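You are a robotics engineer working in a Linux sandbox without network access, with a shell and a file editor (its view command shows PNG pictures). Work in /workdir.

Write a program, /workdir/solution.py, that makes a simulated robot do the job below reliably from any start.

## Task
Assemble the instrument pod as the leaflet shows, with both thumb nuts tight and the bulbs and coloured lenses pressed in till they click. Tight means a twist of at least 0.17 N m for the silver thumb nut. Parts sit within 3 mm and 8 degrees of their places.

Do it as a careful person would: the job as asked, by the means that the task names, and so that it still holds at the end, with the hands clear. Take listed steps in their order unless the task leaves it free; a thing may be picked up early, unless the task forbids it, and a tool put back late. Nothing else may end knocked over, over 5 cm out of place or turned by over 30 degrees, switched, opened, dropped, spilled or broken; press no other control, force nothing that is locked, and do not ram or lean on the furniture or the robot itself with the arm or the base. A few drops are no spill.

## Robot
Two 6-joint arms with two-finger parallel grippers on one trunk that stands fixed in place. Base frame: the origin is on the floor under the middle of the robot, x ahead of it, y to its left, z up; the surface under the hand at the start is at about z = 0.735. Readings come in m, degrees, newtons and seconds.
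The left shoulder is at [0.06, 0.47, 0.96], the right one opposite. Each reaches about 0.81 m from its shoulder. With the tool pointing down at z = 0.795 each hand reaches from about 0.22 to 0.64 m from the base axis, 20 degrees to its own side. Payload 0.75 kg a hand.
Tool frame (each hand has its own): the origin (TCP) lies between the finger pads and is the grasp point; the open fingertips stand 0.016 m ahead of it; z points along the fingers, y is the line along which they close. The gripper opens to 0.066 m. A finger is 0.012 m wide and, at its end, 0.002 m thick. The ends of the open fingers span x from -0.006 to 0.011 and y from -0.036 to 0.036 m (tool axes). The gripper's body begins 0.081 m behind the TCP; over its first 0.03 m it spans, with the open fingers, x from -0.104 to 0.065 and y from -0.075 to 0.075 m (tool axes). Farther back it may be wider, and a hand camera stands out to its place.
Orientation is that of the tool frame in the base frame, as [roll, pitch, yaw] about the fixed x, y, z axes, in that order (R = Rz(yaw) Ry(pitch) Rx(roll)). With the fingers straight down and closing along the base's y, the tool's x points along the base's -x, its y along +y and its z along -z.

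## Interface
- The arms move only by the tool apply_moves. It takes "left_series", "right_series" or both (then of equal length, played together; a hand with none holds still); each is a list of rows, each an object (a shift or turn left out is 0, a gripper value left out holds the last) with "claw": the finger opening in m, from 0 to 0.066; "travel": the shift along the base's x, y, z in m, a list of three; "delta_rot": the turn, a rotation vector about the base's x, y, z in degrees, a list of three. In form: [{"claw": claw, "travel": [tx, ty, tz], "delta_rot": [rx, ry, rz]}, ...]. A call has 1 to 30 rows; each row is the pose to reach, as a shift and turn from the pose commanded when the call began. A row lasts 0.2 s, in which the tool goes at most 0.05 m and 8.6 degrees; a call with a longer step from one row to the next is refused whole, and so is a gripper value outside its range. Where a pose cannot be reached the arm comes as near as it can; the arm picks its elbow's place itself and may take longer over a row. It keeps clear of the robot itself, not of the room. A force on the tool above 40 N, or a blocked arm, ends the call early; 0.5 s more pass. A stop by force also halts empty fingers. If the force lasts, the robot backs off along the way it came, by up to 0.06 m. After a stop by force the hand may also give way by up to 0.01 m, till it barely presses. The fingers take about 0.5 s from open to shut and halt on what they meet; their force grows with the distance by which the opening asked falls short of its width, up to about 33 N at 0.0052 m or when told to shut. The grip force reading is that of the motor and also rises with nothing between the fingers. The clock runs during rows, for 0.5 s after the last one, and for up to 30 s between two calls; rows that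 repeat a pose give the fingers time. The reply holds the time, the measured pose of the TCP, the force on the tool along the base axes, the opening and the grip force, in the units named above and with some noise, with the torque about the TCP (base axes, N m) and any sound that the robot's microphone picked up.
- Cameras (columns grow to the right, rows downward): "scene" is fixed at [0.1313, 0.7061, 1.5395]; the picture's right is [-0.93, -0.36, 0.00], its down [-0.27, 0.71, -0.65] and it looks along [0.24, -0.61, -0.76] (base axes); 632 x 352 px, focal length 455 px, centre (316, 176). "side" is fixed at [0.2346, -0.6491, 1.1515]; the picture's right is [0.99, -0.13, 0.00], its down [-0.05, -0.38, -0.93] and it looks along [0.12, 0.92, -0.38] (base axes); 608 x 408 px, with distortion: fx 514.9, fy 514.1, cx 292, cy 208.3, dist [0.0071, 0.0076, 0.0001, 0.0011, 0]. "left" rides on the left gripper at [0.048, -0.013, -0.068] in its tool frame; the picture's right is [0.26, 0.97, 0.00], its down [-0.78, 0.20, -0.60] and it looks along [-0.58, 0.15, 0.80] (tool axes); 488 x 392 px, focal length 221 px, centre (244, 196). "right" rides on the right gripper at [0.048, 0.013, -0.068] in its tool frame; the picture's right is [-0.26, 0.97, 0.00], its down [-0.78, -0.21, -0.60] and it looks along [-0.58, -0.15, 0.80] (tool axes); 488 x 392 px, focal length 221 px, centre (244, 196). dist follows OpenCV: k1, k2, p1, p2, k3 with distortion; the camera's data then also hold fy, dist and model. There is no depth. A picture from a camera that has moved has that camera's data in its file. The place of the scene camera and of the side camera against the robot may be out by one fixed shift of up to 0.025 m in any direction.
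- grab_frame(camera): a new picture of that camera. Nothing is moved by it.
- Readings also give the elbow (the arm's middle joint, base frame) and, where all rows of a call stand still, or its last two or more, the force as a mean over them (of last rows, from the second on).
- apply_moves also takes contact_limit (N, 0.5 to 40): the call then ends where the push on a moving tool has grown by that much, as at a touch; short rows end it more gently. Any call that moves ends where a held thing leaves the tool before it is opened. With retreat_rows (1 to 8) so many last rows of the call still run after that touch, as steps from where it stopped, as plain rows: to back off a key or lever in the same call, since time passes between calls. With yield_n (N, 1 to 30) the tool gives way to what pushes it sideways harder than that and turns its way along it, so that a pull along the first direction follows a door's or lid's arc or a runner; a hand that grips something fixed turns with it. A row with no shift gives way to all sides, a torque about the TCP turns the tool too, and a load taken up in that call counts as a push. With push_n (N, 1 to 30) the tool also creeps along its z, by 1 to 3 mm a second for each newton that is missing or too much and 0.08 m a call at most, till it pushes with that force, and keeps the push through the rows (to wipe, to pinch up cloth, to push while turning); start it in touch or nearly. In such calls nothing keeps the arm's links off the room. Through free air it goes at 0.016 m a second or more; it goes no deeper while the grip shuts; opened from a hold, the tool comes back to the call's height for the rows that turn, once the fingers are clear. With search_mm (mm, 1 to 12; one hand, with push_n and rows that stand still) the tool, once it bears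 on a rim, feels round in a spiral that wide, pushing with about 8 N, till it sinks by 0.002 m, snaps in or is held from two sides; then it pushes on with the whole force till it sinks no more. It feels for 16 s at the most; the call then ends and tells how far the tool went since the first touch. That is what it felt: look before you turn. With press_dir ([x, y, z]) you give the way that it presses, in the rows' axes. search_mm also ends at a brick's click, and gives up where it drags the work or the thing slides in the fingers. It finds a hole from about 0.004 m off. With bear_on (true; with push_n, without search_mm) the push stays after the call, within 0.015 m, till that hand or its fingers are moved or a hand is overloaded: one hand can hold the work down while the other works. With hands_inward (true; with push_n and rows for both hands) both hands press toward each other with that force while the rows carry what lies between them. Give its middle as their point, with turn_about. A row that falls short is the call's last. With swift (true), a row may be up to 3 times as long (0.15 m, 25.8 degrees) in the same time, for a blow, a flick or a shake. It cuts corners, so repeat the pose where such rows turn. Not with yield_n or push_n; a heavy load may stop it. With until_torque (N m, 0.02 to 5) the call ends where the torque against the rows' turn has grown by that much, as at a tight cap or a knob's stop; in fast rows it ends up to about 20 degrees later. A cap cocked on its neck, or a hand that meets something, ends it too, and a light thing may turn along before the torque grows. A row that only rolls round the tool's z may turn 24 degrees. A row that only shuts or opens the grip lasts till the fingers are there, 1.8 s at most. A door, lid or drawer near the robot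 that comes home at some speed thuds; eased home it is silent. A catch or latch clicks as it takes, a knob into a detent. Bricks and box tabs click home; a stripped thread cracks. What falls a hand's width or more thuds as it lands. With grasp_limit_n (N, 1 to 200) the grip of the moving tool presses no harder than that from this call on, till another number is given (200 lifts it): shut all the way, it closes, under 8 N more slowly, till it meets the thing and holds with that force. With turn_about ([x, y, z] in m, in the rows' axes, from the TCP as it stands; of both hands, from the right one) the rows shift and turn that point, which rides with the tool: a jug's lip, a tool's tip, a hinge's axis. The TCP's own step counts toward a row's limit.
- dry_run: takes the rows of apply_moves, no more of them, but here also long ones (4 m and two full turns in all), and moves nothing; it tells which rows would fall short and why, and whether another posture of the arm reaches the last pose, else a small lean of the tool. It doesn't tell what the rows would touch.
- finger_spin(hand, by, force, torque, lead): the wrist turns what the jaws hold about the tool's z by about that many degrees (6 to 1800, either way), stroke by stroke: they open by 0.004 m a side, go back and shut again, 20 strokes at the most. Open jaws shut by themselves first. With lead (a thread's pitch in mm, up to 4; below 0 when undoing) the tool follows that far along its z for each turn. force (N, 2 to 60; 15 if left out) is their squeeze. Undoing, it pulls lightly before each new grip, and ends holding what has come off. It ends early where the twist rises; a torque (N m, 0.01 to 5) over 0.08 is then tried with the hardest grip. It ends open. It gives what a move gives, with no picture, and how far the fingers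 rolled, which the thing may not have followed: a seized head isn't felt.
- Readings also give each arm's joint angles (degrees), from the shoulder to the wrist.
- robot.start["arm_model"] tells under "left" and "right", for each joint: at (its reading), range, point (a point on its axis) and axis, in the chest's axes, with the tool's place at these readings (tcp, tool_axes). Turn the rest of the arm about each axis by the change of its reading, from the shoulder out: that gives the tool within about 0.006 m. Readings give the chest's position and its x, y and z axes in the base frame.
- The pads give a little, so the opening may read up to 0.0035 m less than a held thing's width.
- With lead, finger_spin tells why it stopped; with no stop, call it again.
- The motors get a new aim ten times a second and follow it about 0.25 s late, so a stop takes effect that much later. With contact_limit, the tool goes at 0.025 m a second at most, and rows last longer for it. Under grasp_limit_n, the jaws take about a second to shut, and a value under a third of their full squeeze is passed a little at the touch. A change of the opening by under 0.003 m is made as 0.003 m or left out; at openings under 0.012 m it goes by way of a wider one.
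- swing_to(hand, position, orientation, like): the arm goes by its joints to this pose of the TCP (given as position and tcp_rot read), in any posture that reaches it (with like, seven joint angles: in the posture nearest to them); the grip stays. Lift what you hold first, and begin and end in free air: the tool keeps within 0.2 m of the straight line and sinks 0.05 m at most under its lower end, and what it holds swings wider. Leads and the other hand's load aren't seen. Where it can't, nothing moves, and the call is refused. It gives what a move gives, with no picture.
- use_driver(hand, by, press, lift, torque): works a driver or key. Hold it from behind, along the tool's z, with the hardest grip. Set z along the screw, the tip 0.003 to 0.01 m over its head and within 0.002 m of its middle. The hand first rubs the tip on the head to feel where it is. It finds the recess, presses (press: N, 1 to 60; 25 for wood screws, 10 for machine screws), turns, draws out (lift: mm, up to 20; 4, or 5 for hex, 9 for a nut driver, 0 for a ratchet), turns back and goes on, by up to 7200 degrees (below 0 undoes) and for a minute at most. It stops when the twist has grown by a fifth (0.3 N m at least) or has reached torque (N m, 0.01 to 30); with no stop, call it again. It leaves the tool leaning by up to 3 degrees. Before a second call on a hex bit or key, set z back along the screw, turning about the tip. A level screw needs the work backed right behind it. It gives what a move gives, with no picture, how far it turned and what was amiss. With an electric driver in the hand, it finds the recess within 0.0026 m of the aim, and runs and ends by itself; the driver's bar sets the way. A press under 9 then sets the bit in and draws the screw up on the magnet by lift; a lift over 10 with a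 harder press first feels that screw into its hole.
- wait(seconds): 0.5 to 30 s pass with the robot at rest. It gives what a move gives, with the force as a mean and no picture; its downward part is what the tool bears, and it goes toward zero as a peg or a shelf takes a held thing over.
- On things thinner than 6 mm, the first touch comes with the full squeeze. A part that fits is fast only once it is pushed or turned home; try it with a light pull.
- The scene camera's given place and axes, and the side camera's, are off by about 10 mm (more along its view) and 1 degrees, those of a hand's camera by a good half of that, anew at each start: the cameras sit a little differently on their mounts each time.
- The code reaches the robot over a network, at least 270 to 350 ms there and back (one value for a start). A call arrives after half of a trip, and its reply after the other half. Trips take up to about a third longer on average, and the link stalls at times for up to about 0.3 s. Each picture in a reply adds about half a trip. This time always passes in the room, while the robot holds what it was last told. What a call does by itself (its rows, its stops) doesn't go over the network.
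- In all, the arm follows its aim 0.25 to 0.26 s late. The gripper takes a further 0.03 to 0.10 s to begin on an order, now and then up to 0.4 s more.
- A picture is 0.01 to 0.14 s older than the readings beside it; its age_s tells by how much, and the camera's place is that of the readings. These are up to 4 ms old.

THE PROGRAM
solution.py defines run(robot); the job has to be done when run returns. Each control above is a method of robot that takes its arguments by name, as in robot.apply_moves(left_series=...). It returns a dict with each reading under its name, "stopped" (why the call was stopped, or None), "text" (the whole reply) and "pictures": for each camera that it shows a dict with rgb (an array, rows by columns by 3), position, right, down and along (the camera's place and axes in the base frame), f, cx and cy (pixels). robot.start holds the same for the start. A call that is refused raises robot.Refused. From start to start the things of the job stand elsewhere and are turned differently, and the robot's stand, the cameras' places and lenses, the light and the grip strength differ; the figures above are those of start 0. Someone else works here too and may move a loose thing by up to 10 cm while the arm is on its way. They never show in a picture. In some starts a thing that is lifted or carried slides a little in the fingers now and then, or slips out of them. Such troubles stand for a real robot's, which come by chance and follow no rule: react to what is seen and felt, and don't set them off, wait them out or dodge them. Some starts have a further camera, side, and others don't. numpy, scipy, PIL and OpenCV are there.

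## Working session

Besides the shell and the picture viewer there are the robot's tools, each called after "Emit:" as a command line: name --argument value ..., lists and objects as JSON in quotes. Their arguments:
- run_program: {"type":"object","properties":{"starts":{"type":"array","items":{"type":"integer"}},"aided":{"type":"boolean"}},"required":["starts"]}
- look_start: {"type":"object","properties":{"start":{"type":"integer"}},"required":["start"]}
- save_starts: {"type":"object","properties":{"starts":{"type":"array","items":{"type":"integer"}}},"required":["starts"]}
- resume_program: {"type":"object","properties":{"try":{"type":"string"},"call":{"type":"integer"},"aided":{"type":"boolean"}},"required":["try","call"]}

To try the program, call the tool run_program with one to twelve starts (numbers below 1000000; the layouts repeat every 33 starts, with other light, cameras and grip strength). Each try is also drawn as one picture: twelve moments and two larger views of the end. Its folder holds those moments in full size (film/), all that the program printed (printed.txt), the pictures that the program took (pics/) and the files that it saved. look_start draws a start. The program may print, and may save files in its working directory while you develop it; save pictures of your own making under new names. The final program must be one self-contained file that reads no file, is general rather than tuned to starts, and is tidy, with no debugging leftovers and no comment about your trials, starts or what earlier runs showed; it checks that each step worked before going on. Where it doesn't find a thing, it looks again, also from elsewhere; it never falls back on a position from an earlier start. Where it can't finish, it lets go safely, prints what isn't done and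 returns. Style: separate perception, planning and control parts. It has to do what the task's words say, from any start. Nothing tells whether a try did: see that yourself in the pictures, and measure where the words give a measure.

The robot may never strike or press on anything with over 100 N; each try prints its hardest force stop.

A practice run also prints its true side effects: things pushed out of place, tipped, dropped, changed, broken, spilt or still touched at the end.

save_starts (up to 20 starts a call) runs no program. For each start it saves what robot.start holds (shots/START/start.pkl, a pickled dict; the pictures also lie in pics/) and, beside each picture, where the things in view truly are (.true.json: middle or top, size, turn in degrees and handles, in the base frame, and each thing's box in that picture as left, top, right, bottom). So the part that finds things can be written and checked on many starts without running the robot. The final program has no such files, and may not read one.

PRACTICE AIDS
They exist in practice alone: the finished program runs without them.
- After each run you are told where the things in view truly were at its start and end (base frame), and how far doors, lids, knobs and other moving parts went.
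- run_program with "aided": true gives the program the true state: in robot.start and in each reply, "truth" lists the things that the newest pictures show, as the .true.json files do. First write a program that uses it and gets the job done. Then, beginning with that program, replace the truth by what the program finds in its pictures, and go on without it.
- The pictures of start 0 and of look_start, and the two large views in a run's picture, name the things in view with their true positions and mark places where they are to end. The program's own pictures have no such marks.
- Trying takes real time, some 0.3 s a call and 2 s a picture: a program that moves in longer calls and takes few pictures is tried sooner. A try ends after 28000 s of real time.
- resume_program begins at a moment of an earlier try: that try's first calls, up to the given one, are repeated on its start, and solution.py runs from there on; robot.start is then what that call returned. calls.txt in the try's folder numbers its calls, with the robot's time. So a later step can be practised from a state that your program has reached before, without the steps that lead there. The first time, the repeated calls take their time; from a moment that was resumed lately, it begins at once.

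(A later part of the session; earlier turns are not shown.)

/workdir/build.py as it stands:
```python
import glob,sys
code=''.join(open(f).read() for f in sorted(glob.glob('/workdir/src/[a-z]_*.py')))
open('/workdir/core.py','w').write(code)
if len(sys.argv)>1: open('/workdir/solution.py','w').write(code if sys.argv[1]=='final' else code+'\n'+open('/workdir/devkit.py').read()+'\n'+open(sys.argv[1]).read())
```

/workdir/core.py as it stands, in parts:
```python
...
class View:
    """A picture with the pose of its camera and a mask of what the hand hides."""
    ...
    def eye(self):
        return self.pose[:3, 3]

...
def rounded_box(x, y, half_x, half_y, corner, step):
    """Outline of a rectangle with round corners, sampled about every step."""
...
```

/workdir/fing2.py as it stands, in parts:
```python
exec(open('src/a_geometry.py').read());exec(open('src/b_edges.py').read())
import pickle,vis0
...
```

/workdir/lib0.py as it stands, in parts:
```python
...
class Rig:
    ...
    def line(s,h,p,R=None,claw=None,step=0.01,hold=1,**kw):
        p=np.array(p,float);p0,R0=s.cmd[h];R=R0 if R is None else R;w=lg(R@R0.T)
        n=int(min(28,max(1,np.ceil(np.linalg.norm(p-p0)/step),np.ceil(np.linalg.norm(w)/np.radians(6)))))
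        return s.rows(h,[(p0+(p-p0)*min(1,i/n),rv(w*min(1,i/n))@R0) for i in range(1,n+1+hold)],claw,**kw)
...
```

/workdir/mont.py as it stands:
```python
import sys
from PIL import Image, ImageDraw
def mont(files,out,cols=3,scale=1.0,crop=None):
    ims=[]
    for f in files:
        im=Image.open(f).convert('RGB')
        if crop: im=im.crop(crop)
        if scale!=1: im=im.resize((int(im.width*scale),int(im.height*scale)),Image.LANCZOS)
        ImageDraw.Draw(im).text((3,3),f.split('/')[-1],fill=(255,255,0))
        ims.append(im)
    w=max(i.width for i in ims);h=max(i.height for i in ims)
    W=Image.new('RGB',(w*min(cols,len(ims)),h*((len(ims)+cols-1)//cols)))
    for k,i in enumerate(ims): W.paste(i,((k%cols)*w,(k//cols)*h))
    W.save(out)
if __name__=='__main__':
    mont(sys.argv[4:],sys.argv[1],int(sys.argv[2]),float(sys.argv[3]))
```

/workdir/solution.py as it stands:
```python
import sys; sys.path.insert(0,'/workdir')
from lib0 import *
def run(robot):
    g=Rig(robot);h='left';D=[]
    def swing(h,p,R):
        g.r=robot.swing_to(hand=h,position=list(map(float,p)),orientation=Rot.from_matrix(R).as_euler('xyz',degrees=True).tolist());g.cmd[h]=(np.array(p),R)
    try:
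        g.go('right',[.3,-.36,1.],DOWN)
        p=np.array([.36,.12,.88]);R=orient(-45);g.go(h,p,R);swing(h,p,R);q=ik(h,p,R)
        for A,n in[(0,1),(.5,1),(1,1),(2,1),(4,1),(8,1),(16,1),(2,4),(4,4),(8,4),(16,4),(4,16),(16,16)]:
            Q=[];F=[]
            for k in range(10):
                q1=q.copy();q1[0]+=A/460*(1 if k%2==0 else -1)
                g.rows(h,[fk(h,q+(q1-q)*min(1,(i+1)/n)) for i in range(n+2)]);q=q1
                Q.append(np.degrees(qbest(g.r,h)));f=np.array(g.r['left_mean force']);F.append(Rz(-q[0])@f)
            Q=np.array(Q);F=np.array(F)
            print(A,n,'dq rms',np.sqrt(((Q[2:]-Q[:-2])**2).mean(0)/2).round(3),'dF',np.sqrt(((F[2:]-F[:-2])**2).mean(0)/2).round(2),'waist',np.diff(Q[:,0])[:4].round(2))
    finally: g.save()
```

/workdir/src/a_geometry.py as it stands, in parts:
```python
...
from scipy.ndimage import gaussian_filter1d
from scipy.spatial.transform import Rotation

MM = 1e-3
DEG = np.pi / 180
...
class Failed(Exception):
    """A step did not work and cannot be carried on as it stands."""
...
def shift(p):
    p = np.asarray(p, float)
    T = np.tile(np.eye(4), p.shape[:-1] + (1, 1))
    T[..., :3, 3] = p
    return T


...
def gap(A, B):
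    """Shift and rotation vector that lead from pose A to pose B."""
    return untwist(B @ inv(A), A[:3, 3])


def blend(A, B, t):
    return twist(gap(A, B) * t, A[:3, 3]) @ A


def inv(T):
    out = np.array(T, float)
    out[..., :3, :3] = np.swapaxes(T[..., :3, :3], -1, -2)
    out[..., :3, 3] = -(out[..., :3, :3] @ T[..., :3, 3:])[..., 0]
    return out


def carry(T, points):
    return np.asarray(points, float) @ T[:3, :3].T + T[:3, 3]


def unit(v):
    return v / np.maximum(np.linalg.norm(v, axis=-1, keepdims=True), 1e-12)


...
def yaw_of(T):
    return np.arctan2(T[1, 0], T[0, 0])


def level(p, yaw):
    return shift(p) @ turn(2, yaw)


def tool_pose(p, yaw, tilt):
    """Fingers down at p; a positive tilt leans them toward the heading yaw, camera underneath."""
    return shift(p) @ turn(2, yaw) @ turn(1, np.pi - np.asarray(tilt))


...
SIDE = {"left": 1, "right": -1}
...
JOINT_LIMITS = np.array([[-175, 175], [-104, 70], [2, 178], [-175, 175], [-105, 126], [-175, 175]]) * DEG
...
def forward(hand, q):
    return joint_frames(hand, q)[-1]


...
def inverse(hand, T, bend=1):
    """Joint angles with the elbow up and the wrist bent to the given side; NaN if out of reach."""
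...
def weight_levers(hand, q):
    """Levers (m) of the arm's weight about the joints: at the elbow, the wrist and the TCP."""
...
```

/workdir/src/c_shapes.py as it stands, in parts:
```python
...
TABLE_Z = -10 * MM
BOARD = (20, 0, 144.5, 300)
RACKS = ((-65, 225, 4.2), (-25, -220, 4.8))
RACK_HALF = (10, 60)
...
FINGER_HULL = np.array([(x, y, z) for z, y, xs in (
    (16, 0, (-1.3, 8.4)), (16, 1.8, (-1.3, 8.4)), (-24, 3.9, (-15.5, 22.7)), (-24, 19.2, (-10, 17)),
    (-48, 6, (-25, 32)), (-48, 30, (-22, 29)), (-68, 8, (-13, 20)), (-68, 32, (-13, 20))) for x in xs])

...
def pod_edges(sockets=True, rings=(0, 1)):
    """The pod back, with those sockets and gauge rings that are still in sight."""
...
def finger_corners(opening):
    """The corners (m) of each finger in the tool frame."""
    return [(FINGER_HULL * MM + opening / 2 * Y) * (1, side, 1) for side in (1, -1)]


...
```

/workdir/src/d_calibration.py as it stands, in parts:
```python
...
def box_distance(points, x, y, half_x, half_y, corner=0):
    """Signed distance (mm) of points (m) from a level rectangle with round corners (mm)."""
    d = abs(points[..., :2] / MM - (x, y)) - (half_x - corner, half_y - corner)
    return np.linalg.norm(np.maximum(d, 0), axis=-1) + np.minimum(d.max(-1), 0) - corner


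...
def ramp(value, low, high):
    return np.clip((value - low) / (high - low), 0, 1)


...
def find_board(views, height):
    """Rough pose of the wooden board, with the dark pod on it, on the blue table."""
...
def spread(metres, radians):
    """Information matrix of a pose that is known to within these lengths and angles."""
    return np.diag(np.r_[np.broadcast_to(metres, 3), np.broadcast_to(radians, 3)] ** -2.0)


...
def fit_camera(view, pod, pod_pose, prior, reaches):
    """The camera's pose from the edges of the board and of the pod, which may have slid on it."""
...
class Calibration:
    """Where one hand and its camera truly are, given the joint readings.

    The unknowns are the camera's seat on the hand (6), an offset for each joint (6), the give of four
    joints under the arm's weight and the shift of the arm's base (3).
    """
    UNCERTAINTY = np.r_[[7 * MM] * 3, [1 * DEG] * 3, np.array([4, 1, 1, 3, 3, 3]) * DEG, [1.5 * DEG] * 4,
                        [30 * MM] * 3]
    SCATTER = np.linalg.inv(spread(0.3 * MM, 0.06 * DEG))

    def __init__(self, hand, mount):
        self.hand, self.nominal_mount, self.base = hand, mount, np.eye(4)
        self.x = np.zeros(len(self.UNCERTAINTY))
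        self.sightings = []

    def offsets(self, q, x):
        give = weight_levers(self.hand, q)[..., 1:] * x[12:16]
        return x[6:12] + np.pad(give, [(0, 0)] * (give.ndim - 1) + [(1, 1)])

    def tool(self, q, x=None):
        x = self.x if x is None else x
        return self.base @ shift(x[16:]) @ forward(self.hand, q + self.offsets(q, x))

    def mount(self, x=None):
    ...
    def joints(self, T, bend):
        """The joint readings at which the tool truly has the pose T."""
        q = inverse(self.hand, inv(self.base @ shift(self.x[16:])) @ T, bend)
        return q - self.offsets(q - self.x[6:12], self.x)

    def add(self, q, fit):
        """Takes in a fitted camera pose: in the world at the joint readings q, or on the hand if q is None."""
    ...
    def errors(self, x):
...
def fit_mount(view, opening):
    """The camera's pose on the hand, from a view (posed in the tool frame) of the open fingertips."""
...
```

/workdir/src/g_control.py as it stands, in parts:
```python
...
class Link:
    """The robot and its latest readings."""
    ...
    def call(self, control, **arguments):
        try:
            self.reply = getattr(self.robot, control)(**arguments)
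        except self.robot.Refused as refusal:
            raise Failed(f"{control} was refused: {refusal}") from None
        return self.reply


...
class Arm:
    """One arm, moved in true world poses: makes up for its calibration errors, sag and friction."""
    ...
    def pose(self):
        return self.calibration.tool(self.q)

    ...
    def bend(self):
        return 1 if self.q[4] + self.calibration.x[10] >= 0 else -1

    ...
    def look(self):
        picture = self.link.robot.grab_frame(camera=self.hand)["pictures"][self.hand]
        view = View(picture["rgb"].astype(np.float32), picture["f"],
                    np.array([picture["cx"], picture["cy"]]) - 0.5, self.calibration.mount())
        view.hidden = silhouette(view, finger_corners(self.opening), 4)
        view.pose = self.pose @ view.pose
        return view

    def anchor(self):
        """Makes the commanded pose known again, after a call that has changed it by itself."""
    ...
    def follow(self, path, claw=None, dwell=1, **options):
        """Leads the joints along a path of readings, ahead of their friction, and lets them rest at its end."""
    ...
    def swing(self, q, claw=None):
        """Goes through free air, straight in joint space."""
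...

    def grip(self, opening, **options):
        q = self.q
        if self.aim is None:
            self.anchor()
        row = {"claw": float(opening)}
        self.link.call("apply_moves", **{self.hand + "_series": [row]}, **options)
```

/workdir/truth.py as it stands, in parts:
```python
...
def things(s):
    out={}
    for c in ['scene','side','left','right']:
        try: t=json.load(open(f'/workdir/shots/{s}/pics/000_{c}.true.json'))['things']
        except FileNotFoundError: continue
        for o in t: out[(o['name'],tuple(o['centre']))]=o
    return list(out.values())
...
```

View /workdir/v/a.png

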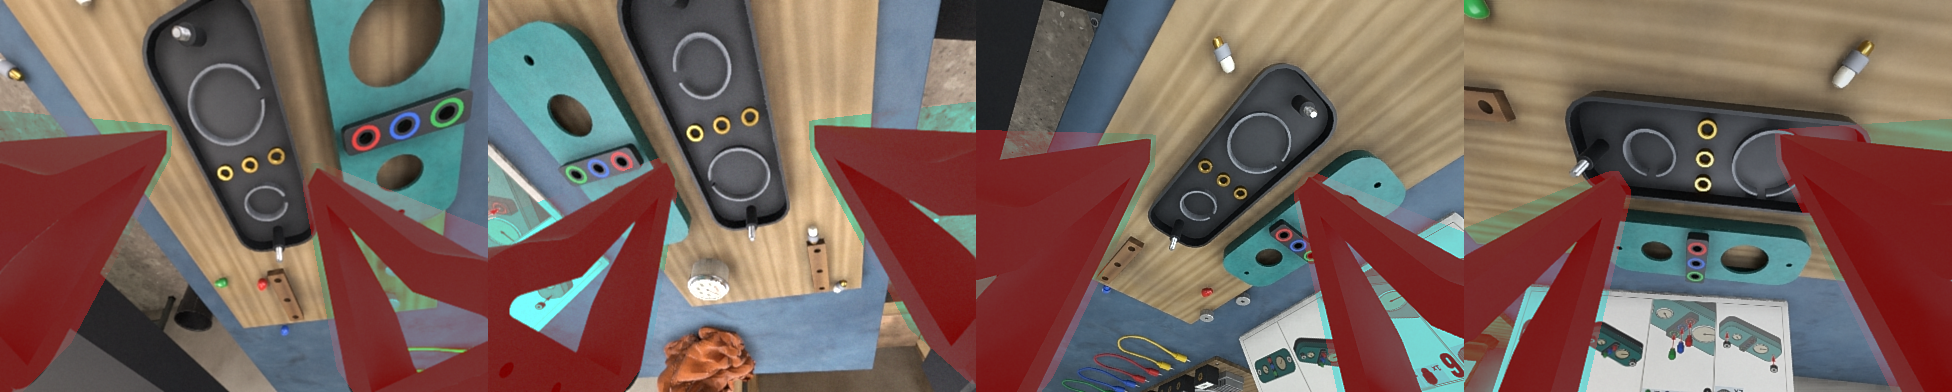

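```bash
cd /workdir; python3 - <<'E'
import re
f='src/d_calibration.py';s=open(f).read()
s=s.replace('''    The unknowns are the camera's seat on the hand (6), an offset for each joint (6), the give of four
    joints under the arm's weight and the shift of the arm's base (3).
    """
    UNCERTAINTY = np.r_[[7 * MM] * 3, [1 * DEG] * 3, np.array([4, 1, 1, 3, 3, 3]) * DEG, [1.5 * DEG] * 4,
                        [30 * MM] * 3]''','''    The unknowns are the camera's seat on the hand (6), offsets of the joints after the first (5), the give
    of four joints under the arm's weight, and the turn (1) and shift (3) of the arm's base.
    """
    UNCERTAINTY = np.r_[[7 * MM] * 3, np.array([1, 1, 1, 1, 1, 3, 3, 3, 1.5, 1.5, 1.5, 1.5, 4]) * DEG, [25 * MM] * 3]''')
s=s.replace('''        give = weight_levers(self.hand, q)[..., 1:] * x[12:16]
        return x[6:12] + np.pad(give, [(0, 0)] * (give.ndim - 1) + [(1, 1)])

    def tool(self, q, x=None):
        x = self.x if x is None else x
        return self.base @ shift(x[16:]) @ forward(self.hand, q + self.offsets(q, x))
''','''        give = weight_levers(self.hand, q)[..., 1:] * x[11:15]
        return np.r_[0, x[6:11]] + give @ np.eye(4, 6, 1)

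    def base(self, x=None):
        x = self.x if x is None else x
        return level(x[16:], x[15]) @ self.rough_base

    def tool(self, q, x=None):
        x = self.x if x is None else x
        return self.base(x) @ forward(self.hand, q + self.offsets(q, x))
''')
s=s.replace("self.nominal_mount, self.base = hand","self.nominal_mount, self.rough_base = hand")
s=s.replace('''        q = inverse(self.hand, inv(self.base @ shift(self.x[16:])) @ T, bend)
        return q - self.offsets(q - self.x[6:12], self.x)''','''        q = inverse(self.hand, inv(self.base()) @ T, bend)
        return q - self.offsets(q - np.r_[0, self.x[6:11]], self.x)

    def wrist_bend(self, q):
        return q[..., 4] + self.x[9]

    def shoulder(self):
        return carry(self.base(), shoulder(self.hand))''')
open(f,'w').write(s)
f='src/g_control.py';s=open(f).read()
s=s.replace("return 1 if self.q[4] + self.calibration.x[10] >= 0 else -1","return 1 if self.calibration.wrist_bend(self.q) >= 0 else -1")
s=s.replace('''    def grip(self, opening, **options):
        q = self.q
        if self.aim is None:
            self.anchor()
''','''    def line(self, goal, step=0.012, claw=None, **options):
        """Moves the tool along a straight line, with a slow end."""
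        start = self.pose
        way = gap(start, goal)
        rows = int(max(np.linalg.norm(way[:3]) / step, np.linalg.norm(way[3:]) / (5 * DEG))) + 1
        share = np.r_[np.linspace(0, 1 - 0.25 / rows, rows + 1)[1:], 1]
        path = self.calibration.joints(np.array([blend(start, goal, t) for t in share]), self.bend)
        if np.isnan(path).any():
            raise Failed(f"the {self.hand} arm cannot reach that far")
        return self.follow(path, claw, **options)

    def grip(self, opening, **options):
''')
open(f,'w').write(s)
f='src/c_shapes.py';s=open(f).read()
s=s.replace("(-48, 30, (-22, 29)), (-68, 8, (-13, 20)), (-68, 32, (-13, 20))","(-48, 29, (-16, 22)), (-68, 8, (-13, 20)), (-68, 32, (-13, 20))")
open(f,'w').write(s)
f='src/a_geometry.py';s=open(f).read()
s=s.replace("from scipy.spatial.transform","from scipy.spatial import ConvexHull\nfrom scipy.spatial.transform")
open(f,'w').write(s)
E
cat > src/f_planning.py <<'E'


# ======================================================================================
# Planning: room for the hand
# ======================================================================================

def box_corners(x, y, z):
    return np.array(list(itertools.product(x, y, z))) * MM


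def faces(corners):
    return np.unique(ConvexHull(corners).equations.round(5), axis=0).astype(np.float32)


HAND_BODY = [box_corners((-28, 34), (-76, 76), (-112, -70)), box_corners((20, 66), (-28, 28), (-92, -60)),
             box_corners((-106, -20), (-24, 24), (-152, -98)), box_corners((-36, 36), (-36, 36), (-235, -110))]
BODY_FACES = [faces(corners) for corners in HAND_BODY]
FINGER_FACES = faces(FINGER_HULL * MM)


def floor_height(points, margin=0):
    return np.where(box_distance(points, *BOARD) < margin / MM, 0, TABLE_Z)


def wall(outline, bottom, top):
    """Points (m) on an upright wall that follows an outline (mm)."""
    return np.vstack([np.c_[outline[0], np.full(len(outline[0]), z)] for z in np.arange(top, bottom, -9.0)]) * MM


def lattice(x, y, z, step):
    return np.array(list(itertools.product(*(np.arange(a, b + 1, step) for a, b in (x, y, z))))) * MM


def fixed_obstacles():
    """The racks, the board's edge, and the room taken by the leaflet and the things at the table's ends."""
    leaflet = lattice((0, 0), (-330, 330), (20, 280), 22)
    leaflet[:, 0] = 0.215 + 0.5 * leaflet[:, 2]
    racks = [wall(rounded_box(x, y, *RACK_HALF, 1, 5), 2, 10) for x, y, _ in RACKS]
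    return np.vstack([*racks, wall(rounded_box(*BOARD, 1, 6), -1, 0), leaflet,
                      lattice((60, 330), (440, 530), (40, 130), 30), lattice((200, 350), (-510, -420), (20, 110), 30)])


FIXED_OBSTACLES = fixed_obstacles()


def clearance(poses, opening, obstacles):
    """Least distance of the fingers and of the hand's body from the obstacles or the floor, for each pose."""
    poses = np.asarray(poses).reshape(-1, 4, 4)
    result = np.zeros((2, len(poses)))
    middles = poses[:, :3, 3] - 0.1 * poses[:, :3, 2]
    near = np.all((obstacles > middles.min(0) - 0.17) & (obstacles < middles.max(0) + 0.17), 1)
    points = np.c_[obstacles[near], np.ones(near.sum())].astype(np.float32).T
    for k, T in enumerate(poses):
        local = inv(T).astype(np.float32) @ points
        local = local[:, (abs(local[0] + 0.02) < 0.11) & (abs(local[1]) < 0.1) & (abs(local[2] + 0.1) < 0.14)]
        body = min((F @ local).max(0).min(initial=1) for F in BODY_FACES)
        local[1] = abs(local[1]) - opening / 2
        fingers = (FINGER_FACES @ local).max(0).min(initial=1)
        for row, (room, corners) in enumerate(((fingers, finger_corners(opening)), (body, HAND_BODY))):
            corners = carry(T, np.vstack(corners))
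            result[row, k] = min(room, (corners[:, 2] - floor_height(corners)).min())
    return result


def strain(calibration, q):
    """How awkward postures are: near the end of reach, a joint's limit or the straight wrist. Inf if impossible."""
    margin = np.minimum(q - JOINT_LIMITS[:, 0], JOINT_LIMITS[:, 1] - q).min(-1)
    stretch, bend = q[..., 2], abs(calibration.wrist_bend(q))
    cost = (ramp(margin, 25 * DEG, 4 * DEG) ** 2 + 3 * ramp(stretch, 55 * DEG, 22 * DEG) ** 2
            + 3 * ramp(bend, 35 * DEG, 10 * DEG) ** 2)
    return np.where((margin > 4 * DEG) & (stretch > 22 * DEG) & (bend > 10 * DEG), cost, np.inf)


def postures(calibration, poses, lift=0.0):
    """For each pose the easier of the arm's two postures, and its strain there and on a lift from there."""
    options = []
    for bend in (1, -1):
        q = [calibration.joints(shift(h * Z) @ poses, bend) for h in {0.0, lift}]
        steady = abs(q[-1] - q[0]).max(-1) < 45 * DEG
        cost = np.where(steady, np.max([strain(calibration, p) for p in q], 0), np.inf)
        options.append((q[0], cost + 0.3 * ramp(abs(q[0][..., 3]), 60 * DEG, 170 * DEG)))
    (q_a, cost_a), (q_b, cost_b) = options
    return np.where((cost_a <= cost_b)[..., None], q_a, q_b), np.minimum(cost_a, cost_b)


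def heading_to(calibration, point):
    d = point - calibration.shoulder()
    return np.arctan2(d[1], d[0])


def viewpoints(calibration, target, distance, yaws, tilts):
    """Tool poses from which the camera sees the target clear of the fingers."""
    mount = calibration.mount()
    spot = carry(mount, distance * unit(np.array([0, -0.36, 1])))
    return tool_pose(target, yaws, tilts) @ shift(-spot)
E
cat > devkit.py <<'E'
import pickle,time,traceback
np.set_printoptions(precision=2,suppress=True,linewidth=190)
U6=np.repeat([MM,DEG],3)
class Spy:
    "wraps the robot: remembers the truth"
    def __init__(s,robot):
        s.robot=robot;s.start=robot.start;s.Refused=robot.Refused;s.things={};s.n=0;s.note(robot.start)
    def note(s,r):
        for t in r.get('truth') or []:
            key=[k for k,o in s.things.items() if o['name']==t['name'] and (('bulb' not in t['name'] and 'nut' not in t['name']) or np.linalg.norm(np.subtract(o['centre'],t['centre']))<.008)]
            s.things[key[0] if key else len(s.things)]=t
        s.last=r.get('truth') or getattr(s,'last',[])
    def __getattr__(s,k):
        def f(**kw):
            r=getattr(s.robot,k)(**kw);s.n+=1;s.note(r);return r
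        return f
    def world(s):
        b=[t for t in s.things.values() if 'board' in t['name']][0]
        return inv(level([*b['centre'][:2],.745],(b['yaw']+90)*DEG)@shift([-.02,0,0]))
    def find(s,name,last=False):
        W=s.world();return [(carry(W,t['centre']),t['yaw']*DEG+yaw_of(W),t) for t in (s.last if last else s.things.values()) if name in t['name']]
def pack(v,**kw): return dict(rgb=v.rgb.astype(np.uint8),pose=v.pose,hidden=v.hidden,**kw)
def extra(r):
    import re
    return [l for l in r['text'].split('\n') if l and not re.match(r'(t:|left_|right_|chest|\w+ joints allow)',l)]
E
cat > x1.py <<'E'
def look_at(arm,target,distance,yaw,tilt,floor=.06):
    dy,dt=np.meshgrid(np.arange(-40,41,10)*DEG,np.arange(-30,31,5)*DEG)
    P=viewpoints(arm.calibration,np.array(target,float),distance,yaw+dy.ravel(),tilt+dt.ravel())
    q,c=postures(arm.calibration,P);c=c*.3+(dy.ravel()/(25*DEG))**2+(dt.ravel()/(15*DEG))**2+.2*np.nan_to_num(abs(q-arm.q).max(1))
    for k in np.argsort(c)[:40]:
        if not np.isfinite(c[k]): break
        if arm.calibration.sightings:
            path=arm.calibration.tool(np.linspace(arm.q,q[k],10)[1:]);cl=clearance(path,.066,FIXED_OBSTACLES)
            low=np.array([carry(T,np.vstack(finger_corners(.066)+HAND_BODY))[:,2].min() for T in path])
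            if cl.min()<.01 or low.min()<floor: continue
        arm.swing(q[k]);return arm.look()
    print('no view',target,distance,yaw/DEG,tilt/DEG)
def park(arm):
    s=SIDE[arm.hand];arm.swing(inverse(arm.hand,tool_pose([.3,.44*s,1.05],0,0)))
def calibrate(arm,V):
    cal=arm.calibration;s=SIDE[arm.hand];first=[]
    for x,t in((.27,-10),(.42,0),(.55,15)):
        first.append((look_at(arm,[x,.03+.16*s,.745],.33,0,t*DEG),arm.q))
    v=View(np.max([v.rgb for v,_ in first],0),first[0][0].focal,first[0][0].centre,cal.mount())
    f=fit_mount(v,arm.opening);cal.add(None,f)
    def repose(v,q): v.pose=cal.tool(q)@cal.mount();return v
    B=find_board([repose(*a) for a in first],.745);print(arm.hand,'mount',f.share,'board',B[:2,3]*1000,yaw_of(B)/DEG);cal.rough_base=inv(B)
    def learn(v,q):
        repose(v,q);f=fit_camera(v,pod_edges(),np.eye(4),spread(20*MM,4*DEG),(20,14,10,7,5,3,2,2) if len(cal.sightings)<7 else (7,5,3,2,2))
        g=gap(v.pose,f.pose);print(' %.2f/%d/%.1f/%.1f'%(f.share,f.good,np.linalg.norm(g[:3])/MM,np.linalg.norm(g[3:])/DEG),end='')
        if f.share>.6: cal.add(q,f)
    for a in (first[1],first[0],first[2]): learn(*a)
    for x,y,D,yaw,tilt in [(.15,.27,.25,0,20),(.03,.15,.2,-60,35),(-.04,.25,.22,-95,0),(0,.08,.2,-150,-40),(-.1,.02,.25,-20,10),(-.08,.22,.2,0,35),(.03,.15,.2,60,35),(-.04,.25,.22,95,0),(0,.08,.2,150,-40)]:
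        t=np.array([x,y*s,0]);v=look_at(arm,t,D,heading_to(cal,t)+yaw*DEG,tilt*DEG)
        if v: first.append((v,arm.q));learn(v,arm.q)
    print('\n  x',cal.x/np.r_[[MM]*3,[DEG]*13,[MM]*3],'chi',np.sqrt((cal.errors(cal.x)**2).sum(1)))
    V+=[pack(repose(v,q),h=arm.hand,tag='survey',q=q) for v,q in first]
def run(robot):
    spy=Spy(robot);link=Link(spy);arms={h:Arm(link,h) for h in SIDE};V=[]
    try:
        park(arms['right'])
        for h,arm in arms.items():
            calibrate(arm,V);cal=arm.calibration;print('t',link.reply['t'],spy.n)
            for name in(('speed','fuel','bulb') if h=='left' else('nut','lens')):
                for p,yaw,t in spy.find(name):
                    big=name in('speed','fuel')
                    for dy,tilt in(((0,0),(70,20),(-70,20)) if big else((0,0),(0,25))):
                        v=look_at(arm,p,.19 if big else .16,heading_to(cal,p)+dy*DEG,tilt*DEG,.045)
                        if v: V.append(pack(v,h=h,tag=t['name'],q=arm.q,p=p,yaw=yaw,t=t))
            p=np.array([-.03,.06*SIDE[h],.09]);az=heading_to(cal,p)
            for yaw,tilt in((0,0),(150,-45)):
                T=tool_pose(p,az+yaw*DEG,tilt*DEG);q,c=postures(cal,shift(.04*Z)@T[None])
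                if not np.isfinite(c[0]): continue
                arm.swing(q[0]);print('servo',yaw,tilt,q[0]/DEG,'swing',gap(shift(.04*Z)@T,arm.pose)/U6)
                arm.line(T);print('  line',gap(T,arm.pose)/U6)
                for k in range(6):
                    qt=cal.joints(T,arm.bend);e=qt-arm.q;arm.follow([np.where(abs(e)>np.array([.03,.03,.03,.08,.08,.2])*DEG,qt,arm.q)],dwell=2);print('  fix',gap(T,arm.pose)/U6,e/DEG)
                for k in(1,2,3):
                    arm.line(shift(-.003*k*Z)@T);print('  down',gap(shift(-.003*k*Z)@T,arm.pose)/U6)
                arm.line(shift(.05*Z)@T)
            park(arm)
        print('t',link.reply['t'],spy.n)
    except Exception: traceback.print_exc()
    pickle.dump(dict(V=V,things=[(t['name'],p,y,t) for p,y,t in spy.find('')],cal={h:(a.calibration.x,a.calibration.rough_base,a.calibration.nominal_mount) for h,a in arms.items()}),open('V.pkl','wb'))
E
python3 build.py x1.py; python3 -c "import solution"
```

```text
(no output)
```

Emit:
run_program --starts '[0]' --aided true

```text
start 0: the program crashed; ended at 248 s after 134 calls; force stops 0; side effects: none; picture: runs/008_start0/film.png
truly, at the start (base frame, m): black pod back middle [0.393, 0.125, 0.77], turned -91.0 degrees; speedometer middle [0.461, 0.448, 0.757], turned -1.0 degrees; fuel gauge middle [0.459, 0.367, 0.762], turned 37.0 degrees; teal pod fascia middle [0.51, 0.122, 0.759], turned -91.0 degrees; small panel bulb middle [0.281, 0.174, 0.751], turned -34.0 degrees; small panel bulb middle [0.306, 0.325, 0.751], turned -104.0 degrees; small panel bulb middle [0.29, 0.072, 0.751], turned -144.0 degrees; silver thumb nut middle [0.505, -0.04, 0.751], turned 147.0 degrees; silver thumb nut middle [0.525, -0.14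, 0.751], turned 96.0 degrees; green warning lens middle [0.287, -0.117, 0.751], turned 159.0 degrees; blue warning lens middle [0.427, -0.079, 0.751], turned 65.0 degrees; red warning lens middle [0.567, -0.011, 0.741], turned -28.0 degrees; pod parts board middle [0.413, 0.124, 0.745], turned -91.0 degrees
truly, at the end (base frame, m): black pod back middle [0.393, 0.125, 0.77], turned -91.0 degrees; speedometer middle [0.461, 0.448, 0.757], turned -1.0 degrees; fuel gauge middle [0.459, 0.367, 0.762], turned 37.0 degrees; teal pod fascia middle [0.51, 0.122, 0.759], turned -91.0 degrees; small panel bulb middle [0.281, 0.174, 0.751], turned -34.0 degrees; small panel bulb middle [0.306, 0.325, 0.751], turned -104.0 degrees; small panel bulb middle [0.29, 0.072, 0.751], turned -144.0 degrees; silver thumb nut middle [0.505, -0.04, 0.751], turned 147.0 degrees; silver thumb nut middle [0.525, -0.14, 0.751], turned 96.0 degrees; green warning lens middle [0.287, -0.117, 0.751], turned 159.0 degrees; blue warning lens middle [0.427, -0.079, 0.751], turned 65.0 degrees; red warning lens middle [0.567, -0.011, 0.741], turned -28.0 degrees; red patch lead middle [0.564, -0.495, 0.737]; yellow patch lead middle [0.564, -0.365, 0.737]
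 0.32] [-0.02  0.13 -0.21 -0.01 -0.24 -0.21]
  fix [ 1.32 -0.77  1.25 -0.35 -0.34  0.22] [ 0.04 -0.01 -0.17  0.59  0.04 -0.23]
  fix [ 1.23 -0.7   1.16 -0.36 -0.32  0.22] [ 0.02  0.03  0.    1.03 -0.06 -0.87]
  fix [ 0.86 -0.13  0.28 -0.03 -0.22  0.18] [ 0.    0.02 -0.01  1.04 -0.09 -0.89]
  down [-0.91  0.8   0.41 -0.2  -0.01  0.12]
  down [-0.44  0.27  0.71  0.04 -0.16 -0.11]
  down [ 1.26  0.11  0.88 -0.26 -0.03  0.41]
right mount 1.0 board [388. 120.] -4.0
 0.96/225/16.9/3.3 0.65/105/2.0/0.4 0.67/22/1.5/0.1 1.00/40/6.5/0.8 0.87/187/2.9/0.2 1.00/57/1.1/1.0 0.96/280/2.2/0.6 0.80/295/1.0/0.3 0.57/235/3.6/1.5 0.68/315/1.0/0.3 1.00/62/0.7/0.2 0.99/374/1.0/0.4
  x [ -1.82  -6.94  -1.51  -0.12  -0.3    0.11   0.32  -0.23  -3.69  -0.55  -1.6   -0.68  -0.02   0.48   0.65  -1.56 -20.54   4.81  -1.27] chi [0.76 2.06 2.82 0.41 2.09 2.59 6.66 2.04 2.77 2.28 1.27 2.83]
t 185.4 100
servo 150 -45 [  67.19   38.06   80.46  -46.91   34.99 -104.25] swing [ 0.11  0.4  -1.26  0.24 -0.11 -0.07]
  line [-0.68 -1.54 -0.79 -0.33  0.15 -0.07]
  fix [ 0.29 -1.1  -0.94 -0.19 -0.   -0.38] [-0.02  0.11 -0.23 -0.34 -0.18  0.32]
  fix [-0.2  -0.09 -0.34 -0.23  0.01  0.06] [-0.03 -0.09  0.02  0.02 -0.37 -0.22]
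  fix [-0.22  0.05 -0.34  0.05  0.12 -0.16] [-0.02 -0.05  0.1  -0.28 -0.15  0.42]
  fix [-0.06 -0.4  -0.87 -0.09 -0.13  0.05] [-0.02 -0.05  0.06 -0.15 -0.07 -0.08]
  fix [-0.33  0.31 -0.7   0.11 -0.15  0.23] [-0.02 -0.05 -0.14  0.4   0.03 -0.3 ]
  fix [-0.19 -1.34 -0.71 -0.22 -0.1  -0.04] [-0.03 -0.04 -0.2   0.63  0.3  -0.5 ]
  down [-0.56 -0.4  -0.29  0.02  0.07 -0.13]
  down [ 0.13 -0.95 -0.62 -0.06  0.05 -0.38]
  down [ 0.02  0.21 -0.37  0.01  0.04 -0.14]
t 248.1 134
Traceback (most recent call last):
  File "solution.py", line 977, in run
    pickle.dump(dict(V=V,things=[(t['name'],p,y,t) for p,y,t in spy.find('')],cal={h:(a.calibration.x,a.calibration.rough_base,a.calibration.nominal_mount) for h,a in arms.items()}),open('V.pkl','wb'))
                                                                ~~~~~~~~^^^^
  File "solution.py", line 913, in find
    W=s.world();return [(carry(W,t['centre']),t['yaw']*DEG+yaw_of(W),t) for t in (s.last if last else s.things.values()) if name in t['name']]
                                              ~^^^^^^^
KeyError: 'yaw'
```

```bash
cd /workdir; head -32 runs/008_start0/printed.txt; cd runs/008_start0/pics; ls | grep png | tr '\n' ' '; cd /workdir; python3 mont.py v/a.png 6 0.66 $(ls runs/008_start0/pics/*left.png | sed -n 2,25p)
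```

```text
left mount 1.0 board [400. 116.] -2.0
 0.94/412/12.2/2.1 0.84/272/1.0/0.2 0.64/52/4.0/0.1 0.75/21/0.7/0.3 0.74/324/0.5/0.4 0.88/428/0.6/0.2 0.97/344/0.6/0.3 0.92/367/1.8/0.1 0.83/105/0.8/0.4 0.83/105/1.1/0.1 1.00/53/2.3/0.6 0.96/310/0.4/0.1
  x [-3.34  0.54 -2.03 -0.13 -0.02 -0.53 -0.08  0.12 -0.12  1.81  0.01  0.04 -0.27  0.68  0.16 -0.87 13.15 -8.35 -0.1 ] chi [1.1  0.81 2.23 1.2  0.97 1.57 0.99 1.78 2.11 2.76 1.72 1.19 1.19]
t 46.4 27
servo 0 0 [-43.68  18.79 101.28   0.12  58.14  -0.01] swing [-2.18  0.17 -0.27  0.32  0.24 -0.37]
  line [ 1.15  0.93 -0.76 -0.11 -0.26  0.16]
  fix [-0.61  0.53 -0.77  0.09  0.07  0.01] [-0.16  0.02 -0.22 -0.12  0.46  0.08]
  fix [-0.3   0.15 -0.68  0.01 -0.01  0.01] [ 0.01 -0.03 -0.14 -0.02  0.04  0.03]
  fix [ 1.46 -0.98  1.38 -0.07 -0.19 -0.  ] [ 0.02 -0.03 -0.12 -0.02  0.14  0.04]
  fix [-0.77  0.7  -1.21  0.09  0.    0.03] [-0.   -0.01  0.34 -0.09 -0.15  0.05]
  fix [ 0.85 -0.03  0.2  -0.01 -0.22 -0.03] [ 0.03 -0.01 -0.27 -0.08  0.22  0.11]
  fix [ 0.85 -0.01  0.12  0.02 -0.25 -0.05] [-0.01  0.01  0.02 -0.18  0.13  0.08]
  down [-0.55  0.68  1.07  0.1   0.13 -0.01]
  down [-0.45  0.16  0.32  0.2   0.02  0.03]
  down [-0.78  0.32  0.57 -0.06  0.12  0.03]
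servo 150 -45 [-30.     9.21 130.97 -82.91  27.67 -64.01] swing [-0.03  0.75 -2.08 -0.02  0.18  0.05]
  line [-1.83  0.37  0.93 -0.1   0.   -0.02]
  fix [-0.62  0.87  0.37 -0.07 -0.02 -0.11] [ 0.06  0.34 -0.39  0.23 -0.07 -0.18]
  fix [-1.39  0.09  0.38 -0.1  -0.01 -0.26] [-0.15  0.14 -0.19 -0.05 -0.2  -0.16]
  fix [-0.37  0.14 -0.38 -0.1   0.14  0.32] [-0.02  0.13 -0.21 -0.01 -0.24 -0.21]
  fix [ 1.32 -0.77  1.25 -0.35 -0.34  0.22] [ 0.04 -0.01 -0.17  0.59  0.04 -0.23]
  fix [ 1.23 -0.7   1.16 -0.36 -0.32  0.22] [ 0.02  0.03  0.    1.03 -0.06 -0.87]
  fix [ 0.86 -0.13  0.28 -0.03 -0.22  0.18] [ 0.    0.02 -0.01  1.04 -0.09 -0.89]
  down [-0.91  0.8   0.41 -0.2  -0.01  0.12]
  down [-0.44  0.27  0.71  0.04 -0.16 -0.11]
  down [ 1.26  0.11  0.88 -0.26 -0.03  0.41]
right mount 1.0 board [388. 120.] -4.0
 0.96/225/16.9/3.3 0.65/105/2.0/0.4 0.67/22/1.5/0.1 1.00/40/6.5/0.8 0.87/187/2.9/0.2 1.00/57/1.1/1.0 0.96/280/2.2/0.6 0.80/295/1.0/0.3 0.57/235/3.6/1.5 0.68/315/1.0/0.3 1.00/62/0.7/0.2 0.99/374/1.0/0.4
  x [ -1.82  -6.94  -1.51  -0.12  -0.3    0.11   0.32  -0.23  -3.69  -0.55  -1.6   -0.68  -0.02   0.48   0.65  -1.56 -20.54   4.81  -1.27] chi [0.76 2.06 2.82 0.41 2.09 2.59 6.66 2.04 2.77 2.28 1.27 2.83]
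t 185.4 100
servo 150 -45 [  67.19   38.06   80.46  -46.91   34.99 -104.25] swing [ 0.11  0.4  -1.26  0.24 -0.11 -0.07]
  line [-0.68 -1.54 -0.79 -0.33  0.15 -0.07]
000_left.png 000_right.png 000_scene.png 000_side.png 006_left.png 008_left.png 011_left.png 013_left.png 016_left.png 018_left.png 021_left.png 024_left.png 026_left.png 029_left.png 031_left.png 034_left.png 037_left.png 039_left.png 042_left.png 044_left.png 047_left.png 050_left.png 052_left.png 055_left.png 057_left.png 059_left.png 062_left.png 065_left.png 099_right.png 101_right.png 104_right.png 106_right.png 108_right.png 111_right.png 113_right.png 116_right.png 118_right.png 120_right.png 123_right.png 125_right.png 128_right.png 130_right.png 132_right.png 134_right.png 136_right.png 139_right.png 141_right.png 143_right.png 145_right.png 148_right.png 
```

View /workdir/v/a.png

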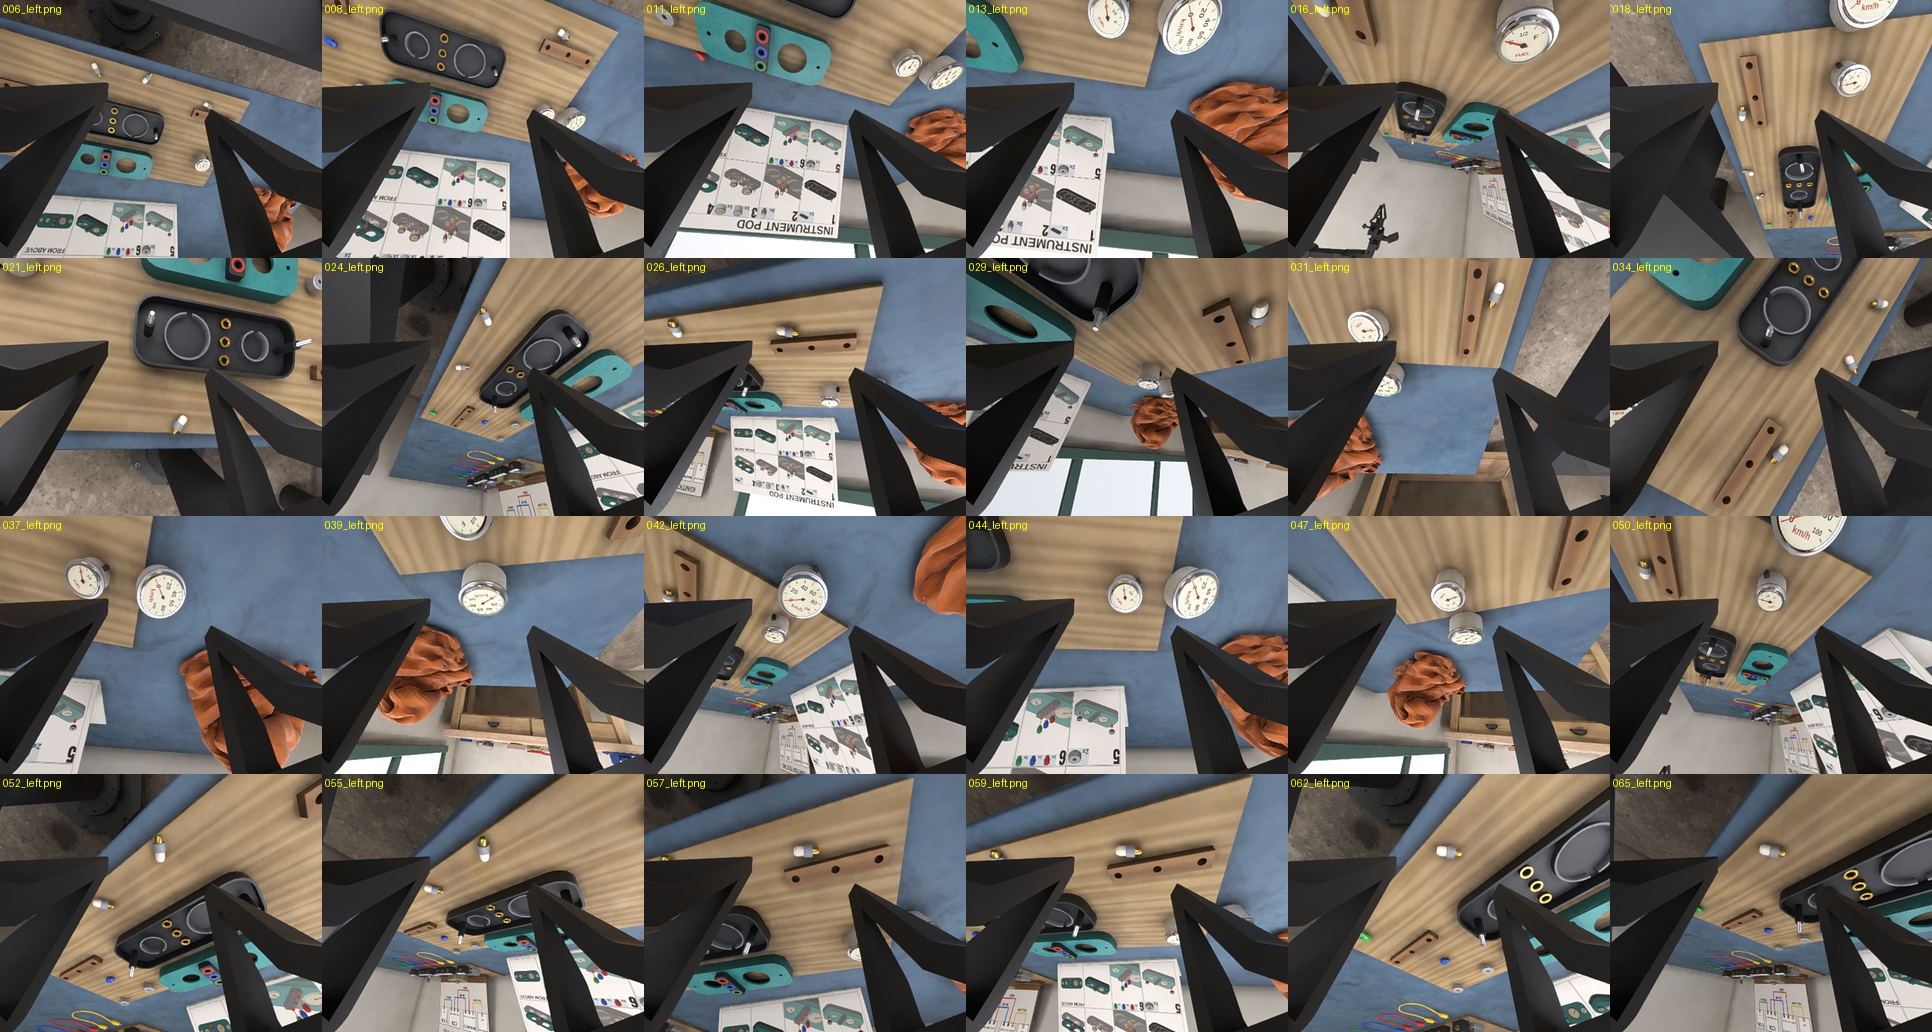

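```bash
cd /workdir; sed -i "s/t\['yaw'\]\*DEG+yaw_of(W)/t.get('yaw',0)*DEG+yaw_of(W)/" devkit.py; python3 - <<'E'
s=open('x1.py').read()
a=s.index("            p=np.array([-.03,.06*SIDE[h],.09])");b=s.index("            park(arm)\n")
s=s[:a]+'''            if h=='right':
                T=tool_pose([-.03,-.2,.1],heading_to(cal,np.array([-.03,-.2,.1])),0);q,c=postures(cal,T[None]);arm.swing(q[0]);N=[];rng=np.random.default_rng()
                def do(tag,steps,hold=3):
                    rows=[dict(travel=list(map(float,s[:3]*MM)),delta_rot=list(map(float,s[3:]))) for s in list(steps)+[steps[-1]]*hold]
                    r=link.call('apply_moves',right_series=rows);N.append((tag,steps[-1],r,arm.q))
                z=np.zeros(6);d=np.r_[unit(rng.normal(size=3)),0,0,0]
                for k in range(3): do('zero',[z])
                for a in(.03,.1,.3,.6,1.2,2.5):
                    for k in range(6): do(a,[d*a*(-1)**k])
                for k in range(6): do('outback',[d*2.5,z])
                for k in range(6): do('roll',[np.r_[0,0,0,0,0,2.*(-1)**k]])
                pickle.dump((N,d),open('N.pkl','wb'));arm.aim=None
'''+s[b:]
s=s.replace("print(' %.2f/%d/%.1f/%.1f'%(f.share,f.good,np.linalg.norm(g[:3])/MM,np.linalg.norm(g[3:])/DEG),end='')","print(' %.2f/%d/%.1f/%.1f'%(f.share,f.good,np.linalg.norm(g[:3])/MM,np.linalg.norm(g[3:])/DEG),end='',file=L)")
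s=s.replace("print('\\n  x',cal.x/np.r_[[MM]*3,[DEG]*13,[MM]*3],'chi',np.sqrt((cal.errors(cal.x)**2).sum(1)))","print('\\n  x',cal.x/np.r_[[MM]*3,[DEG]*13,[MM]*3],'chi',np.sqrt((cal.errors(cal.x)**2).sum(1)),file=L,flush=True)")
s=s.replace("yaw_of(B)/DEG);","yaw_of(B)/DEG,file=L);").replace("print('t',link.reply['t'],spy.n)","print('t',link.reply['t'],spy.n,file=L,flush=True)")
s="L=open('log.txt','w')\n"+s
open('x1.py','w').write(s)
E
python3 build.py x1.py; python3 -c "import solution"; rm -f log.txt
```

```text
(no output)
```

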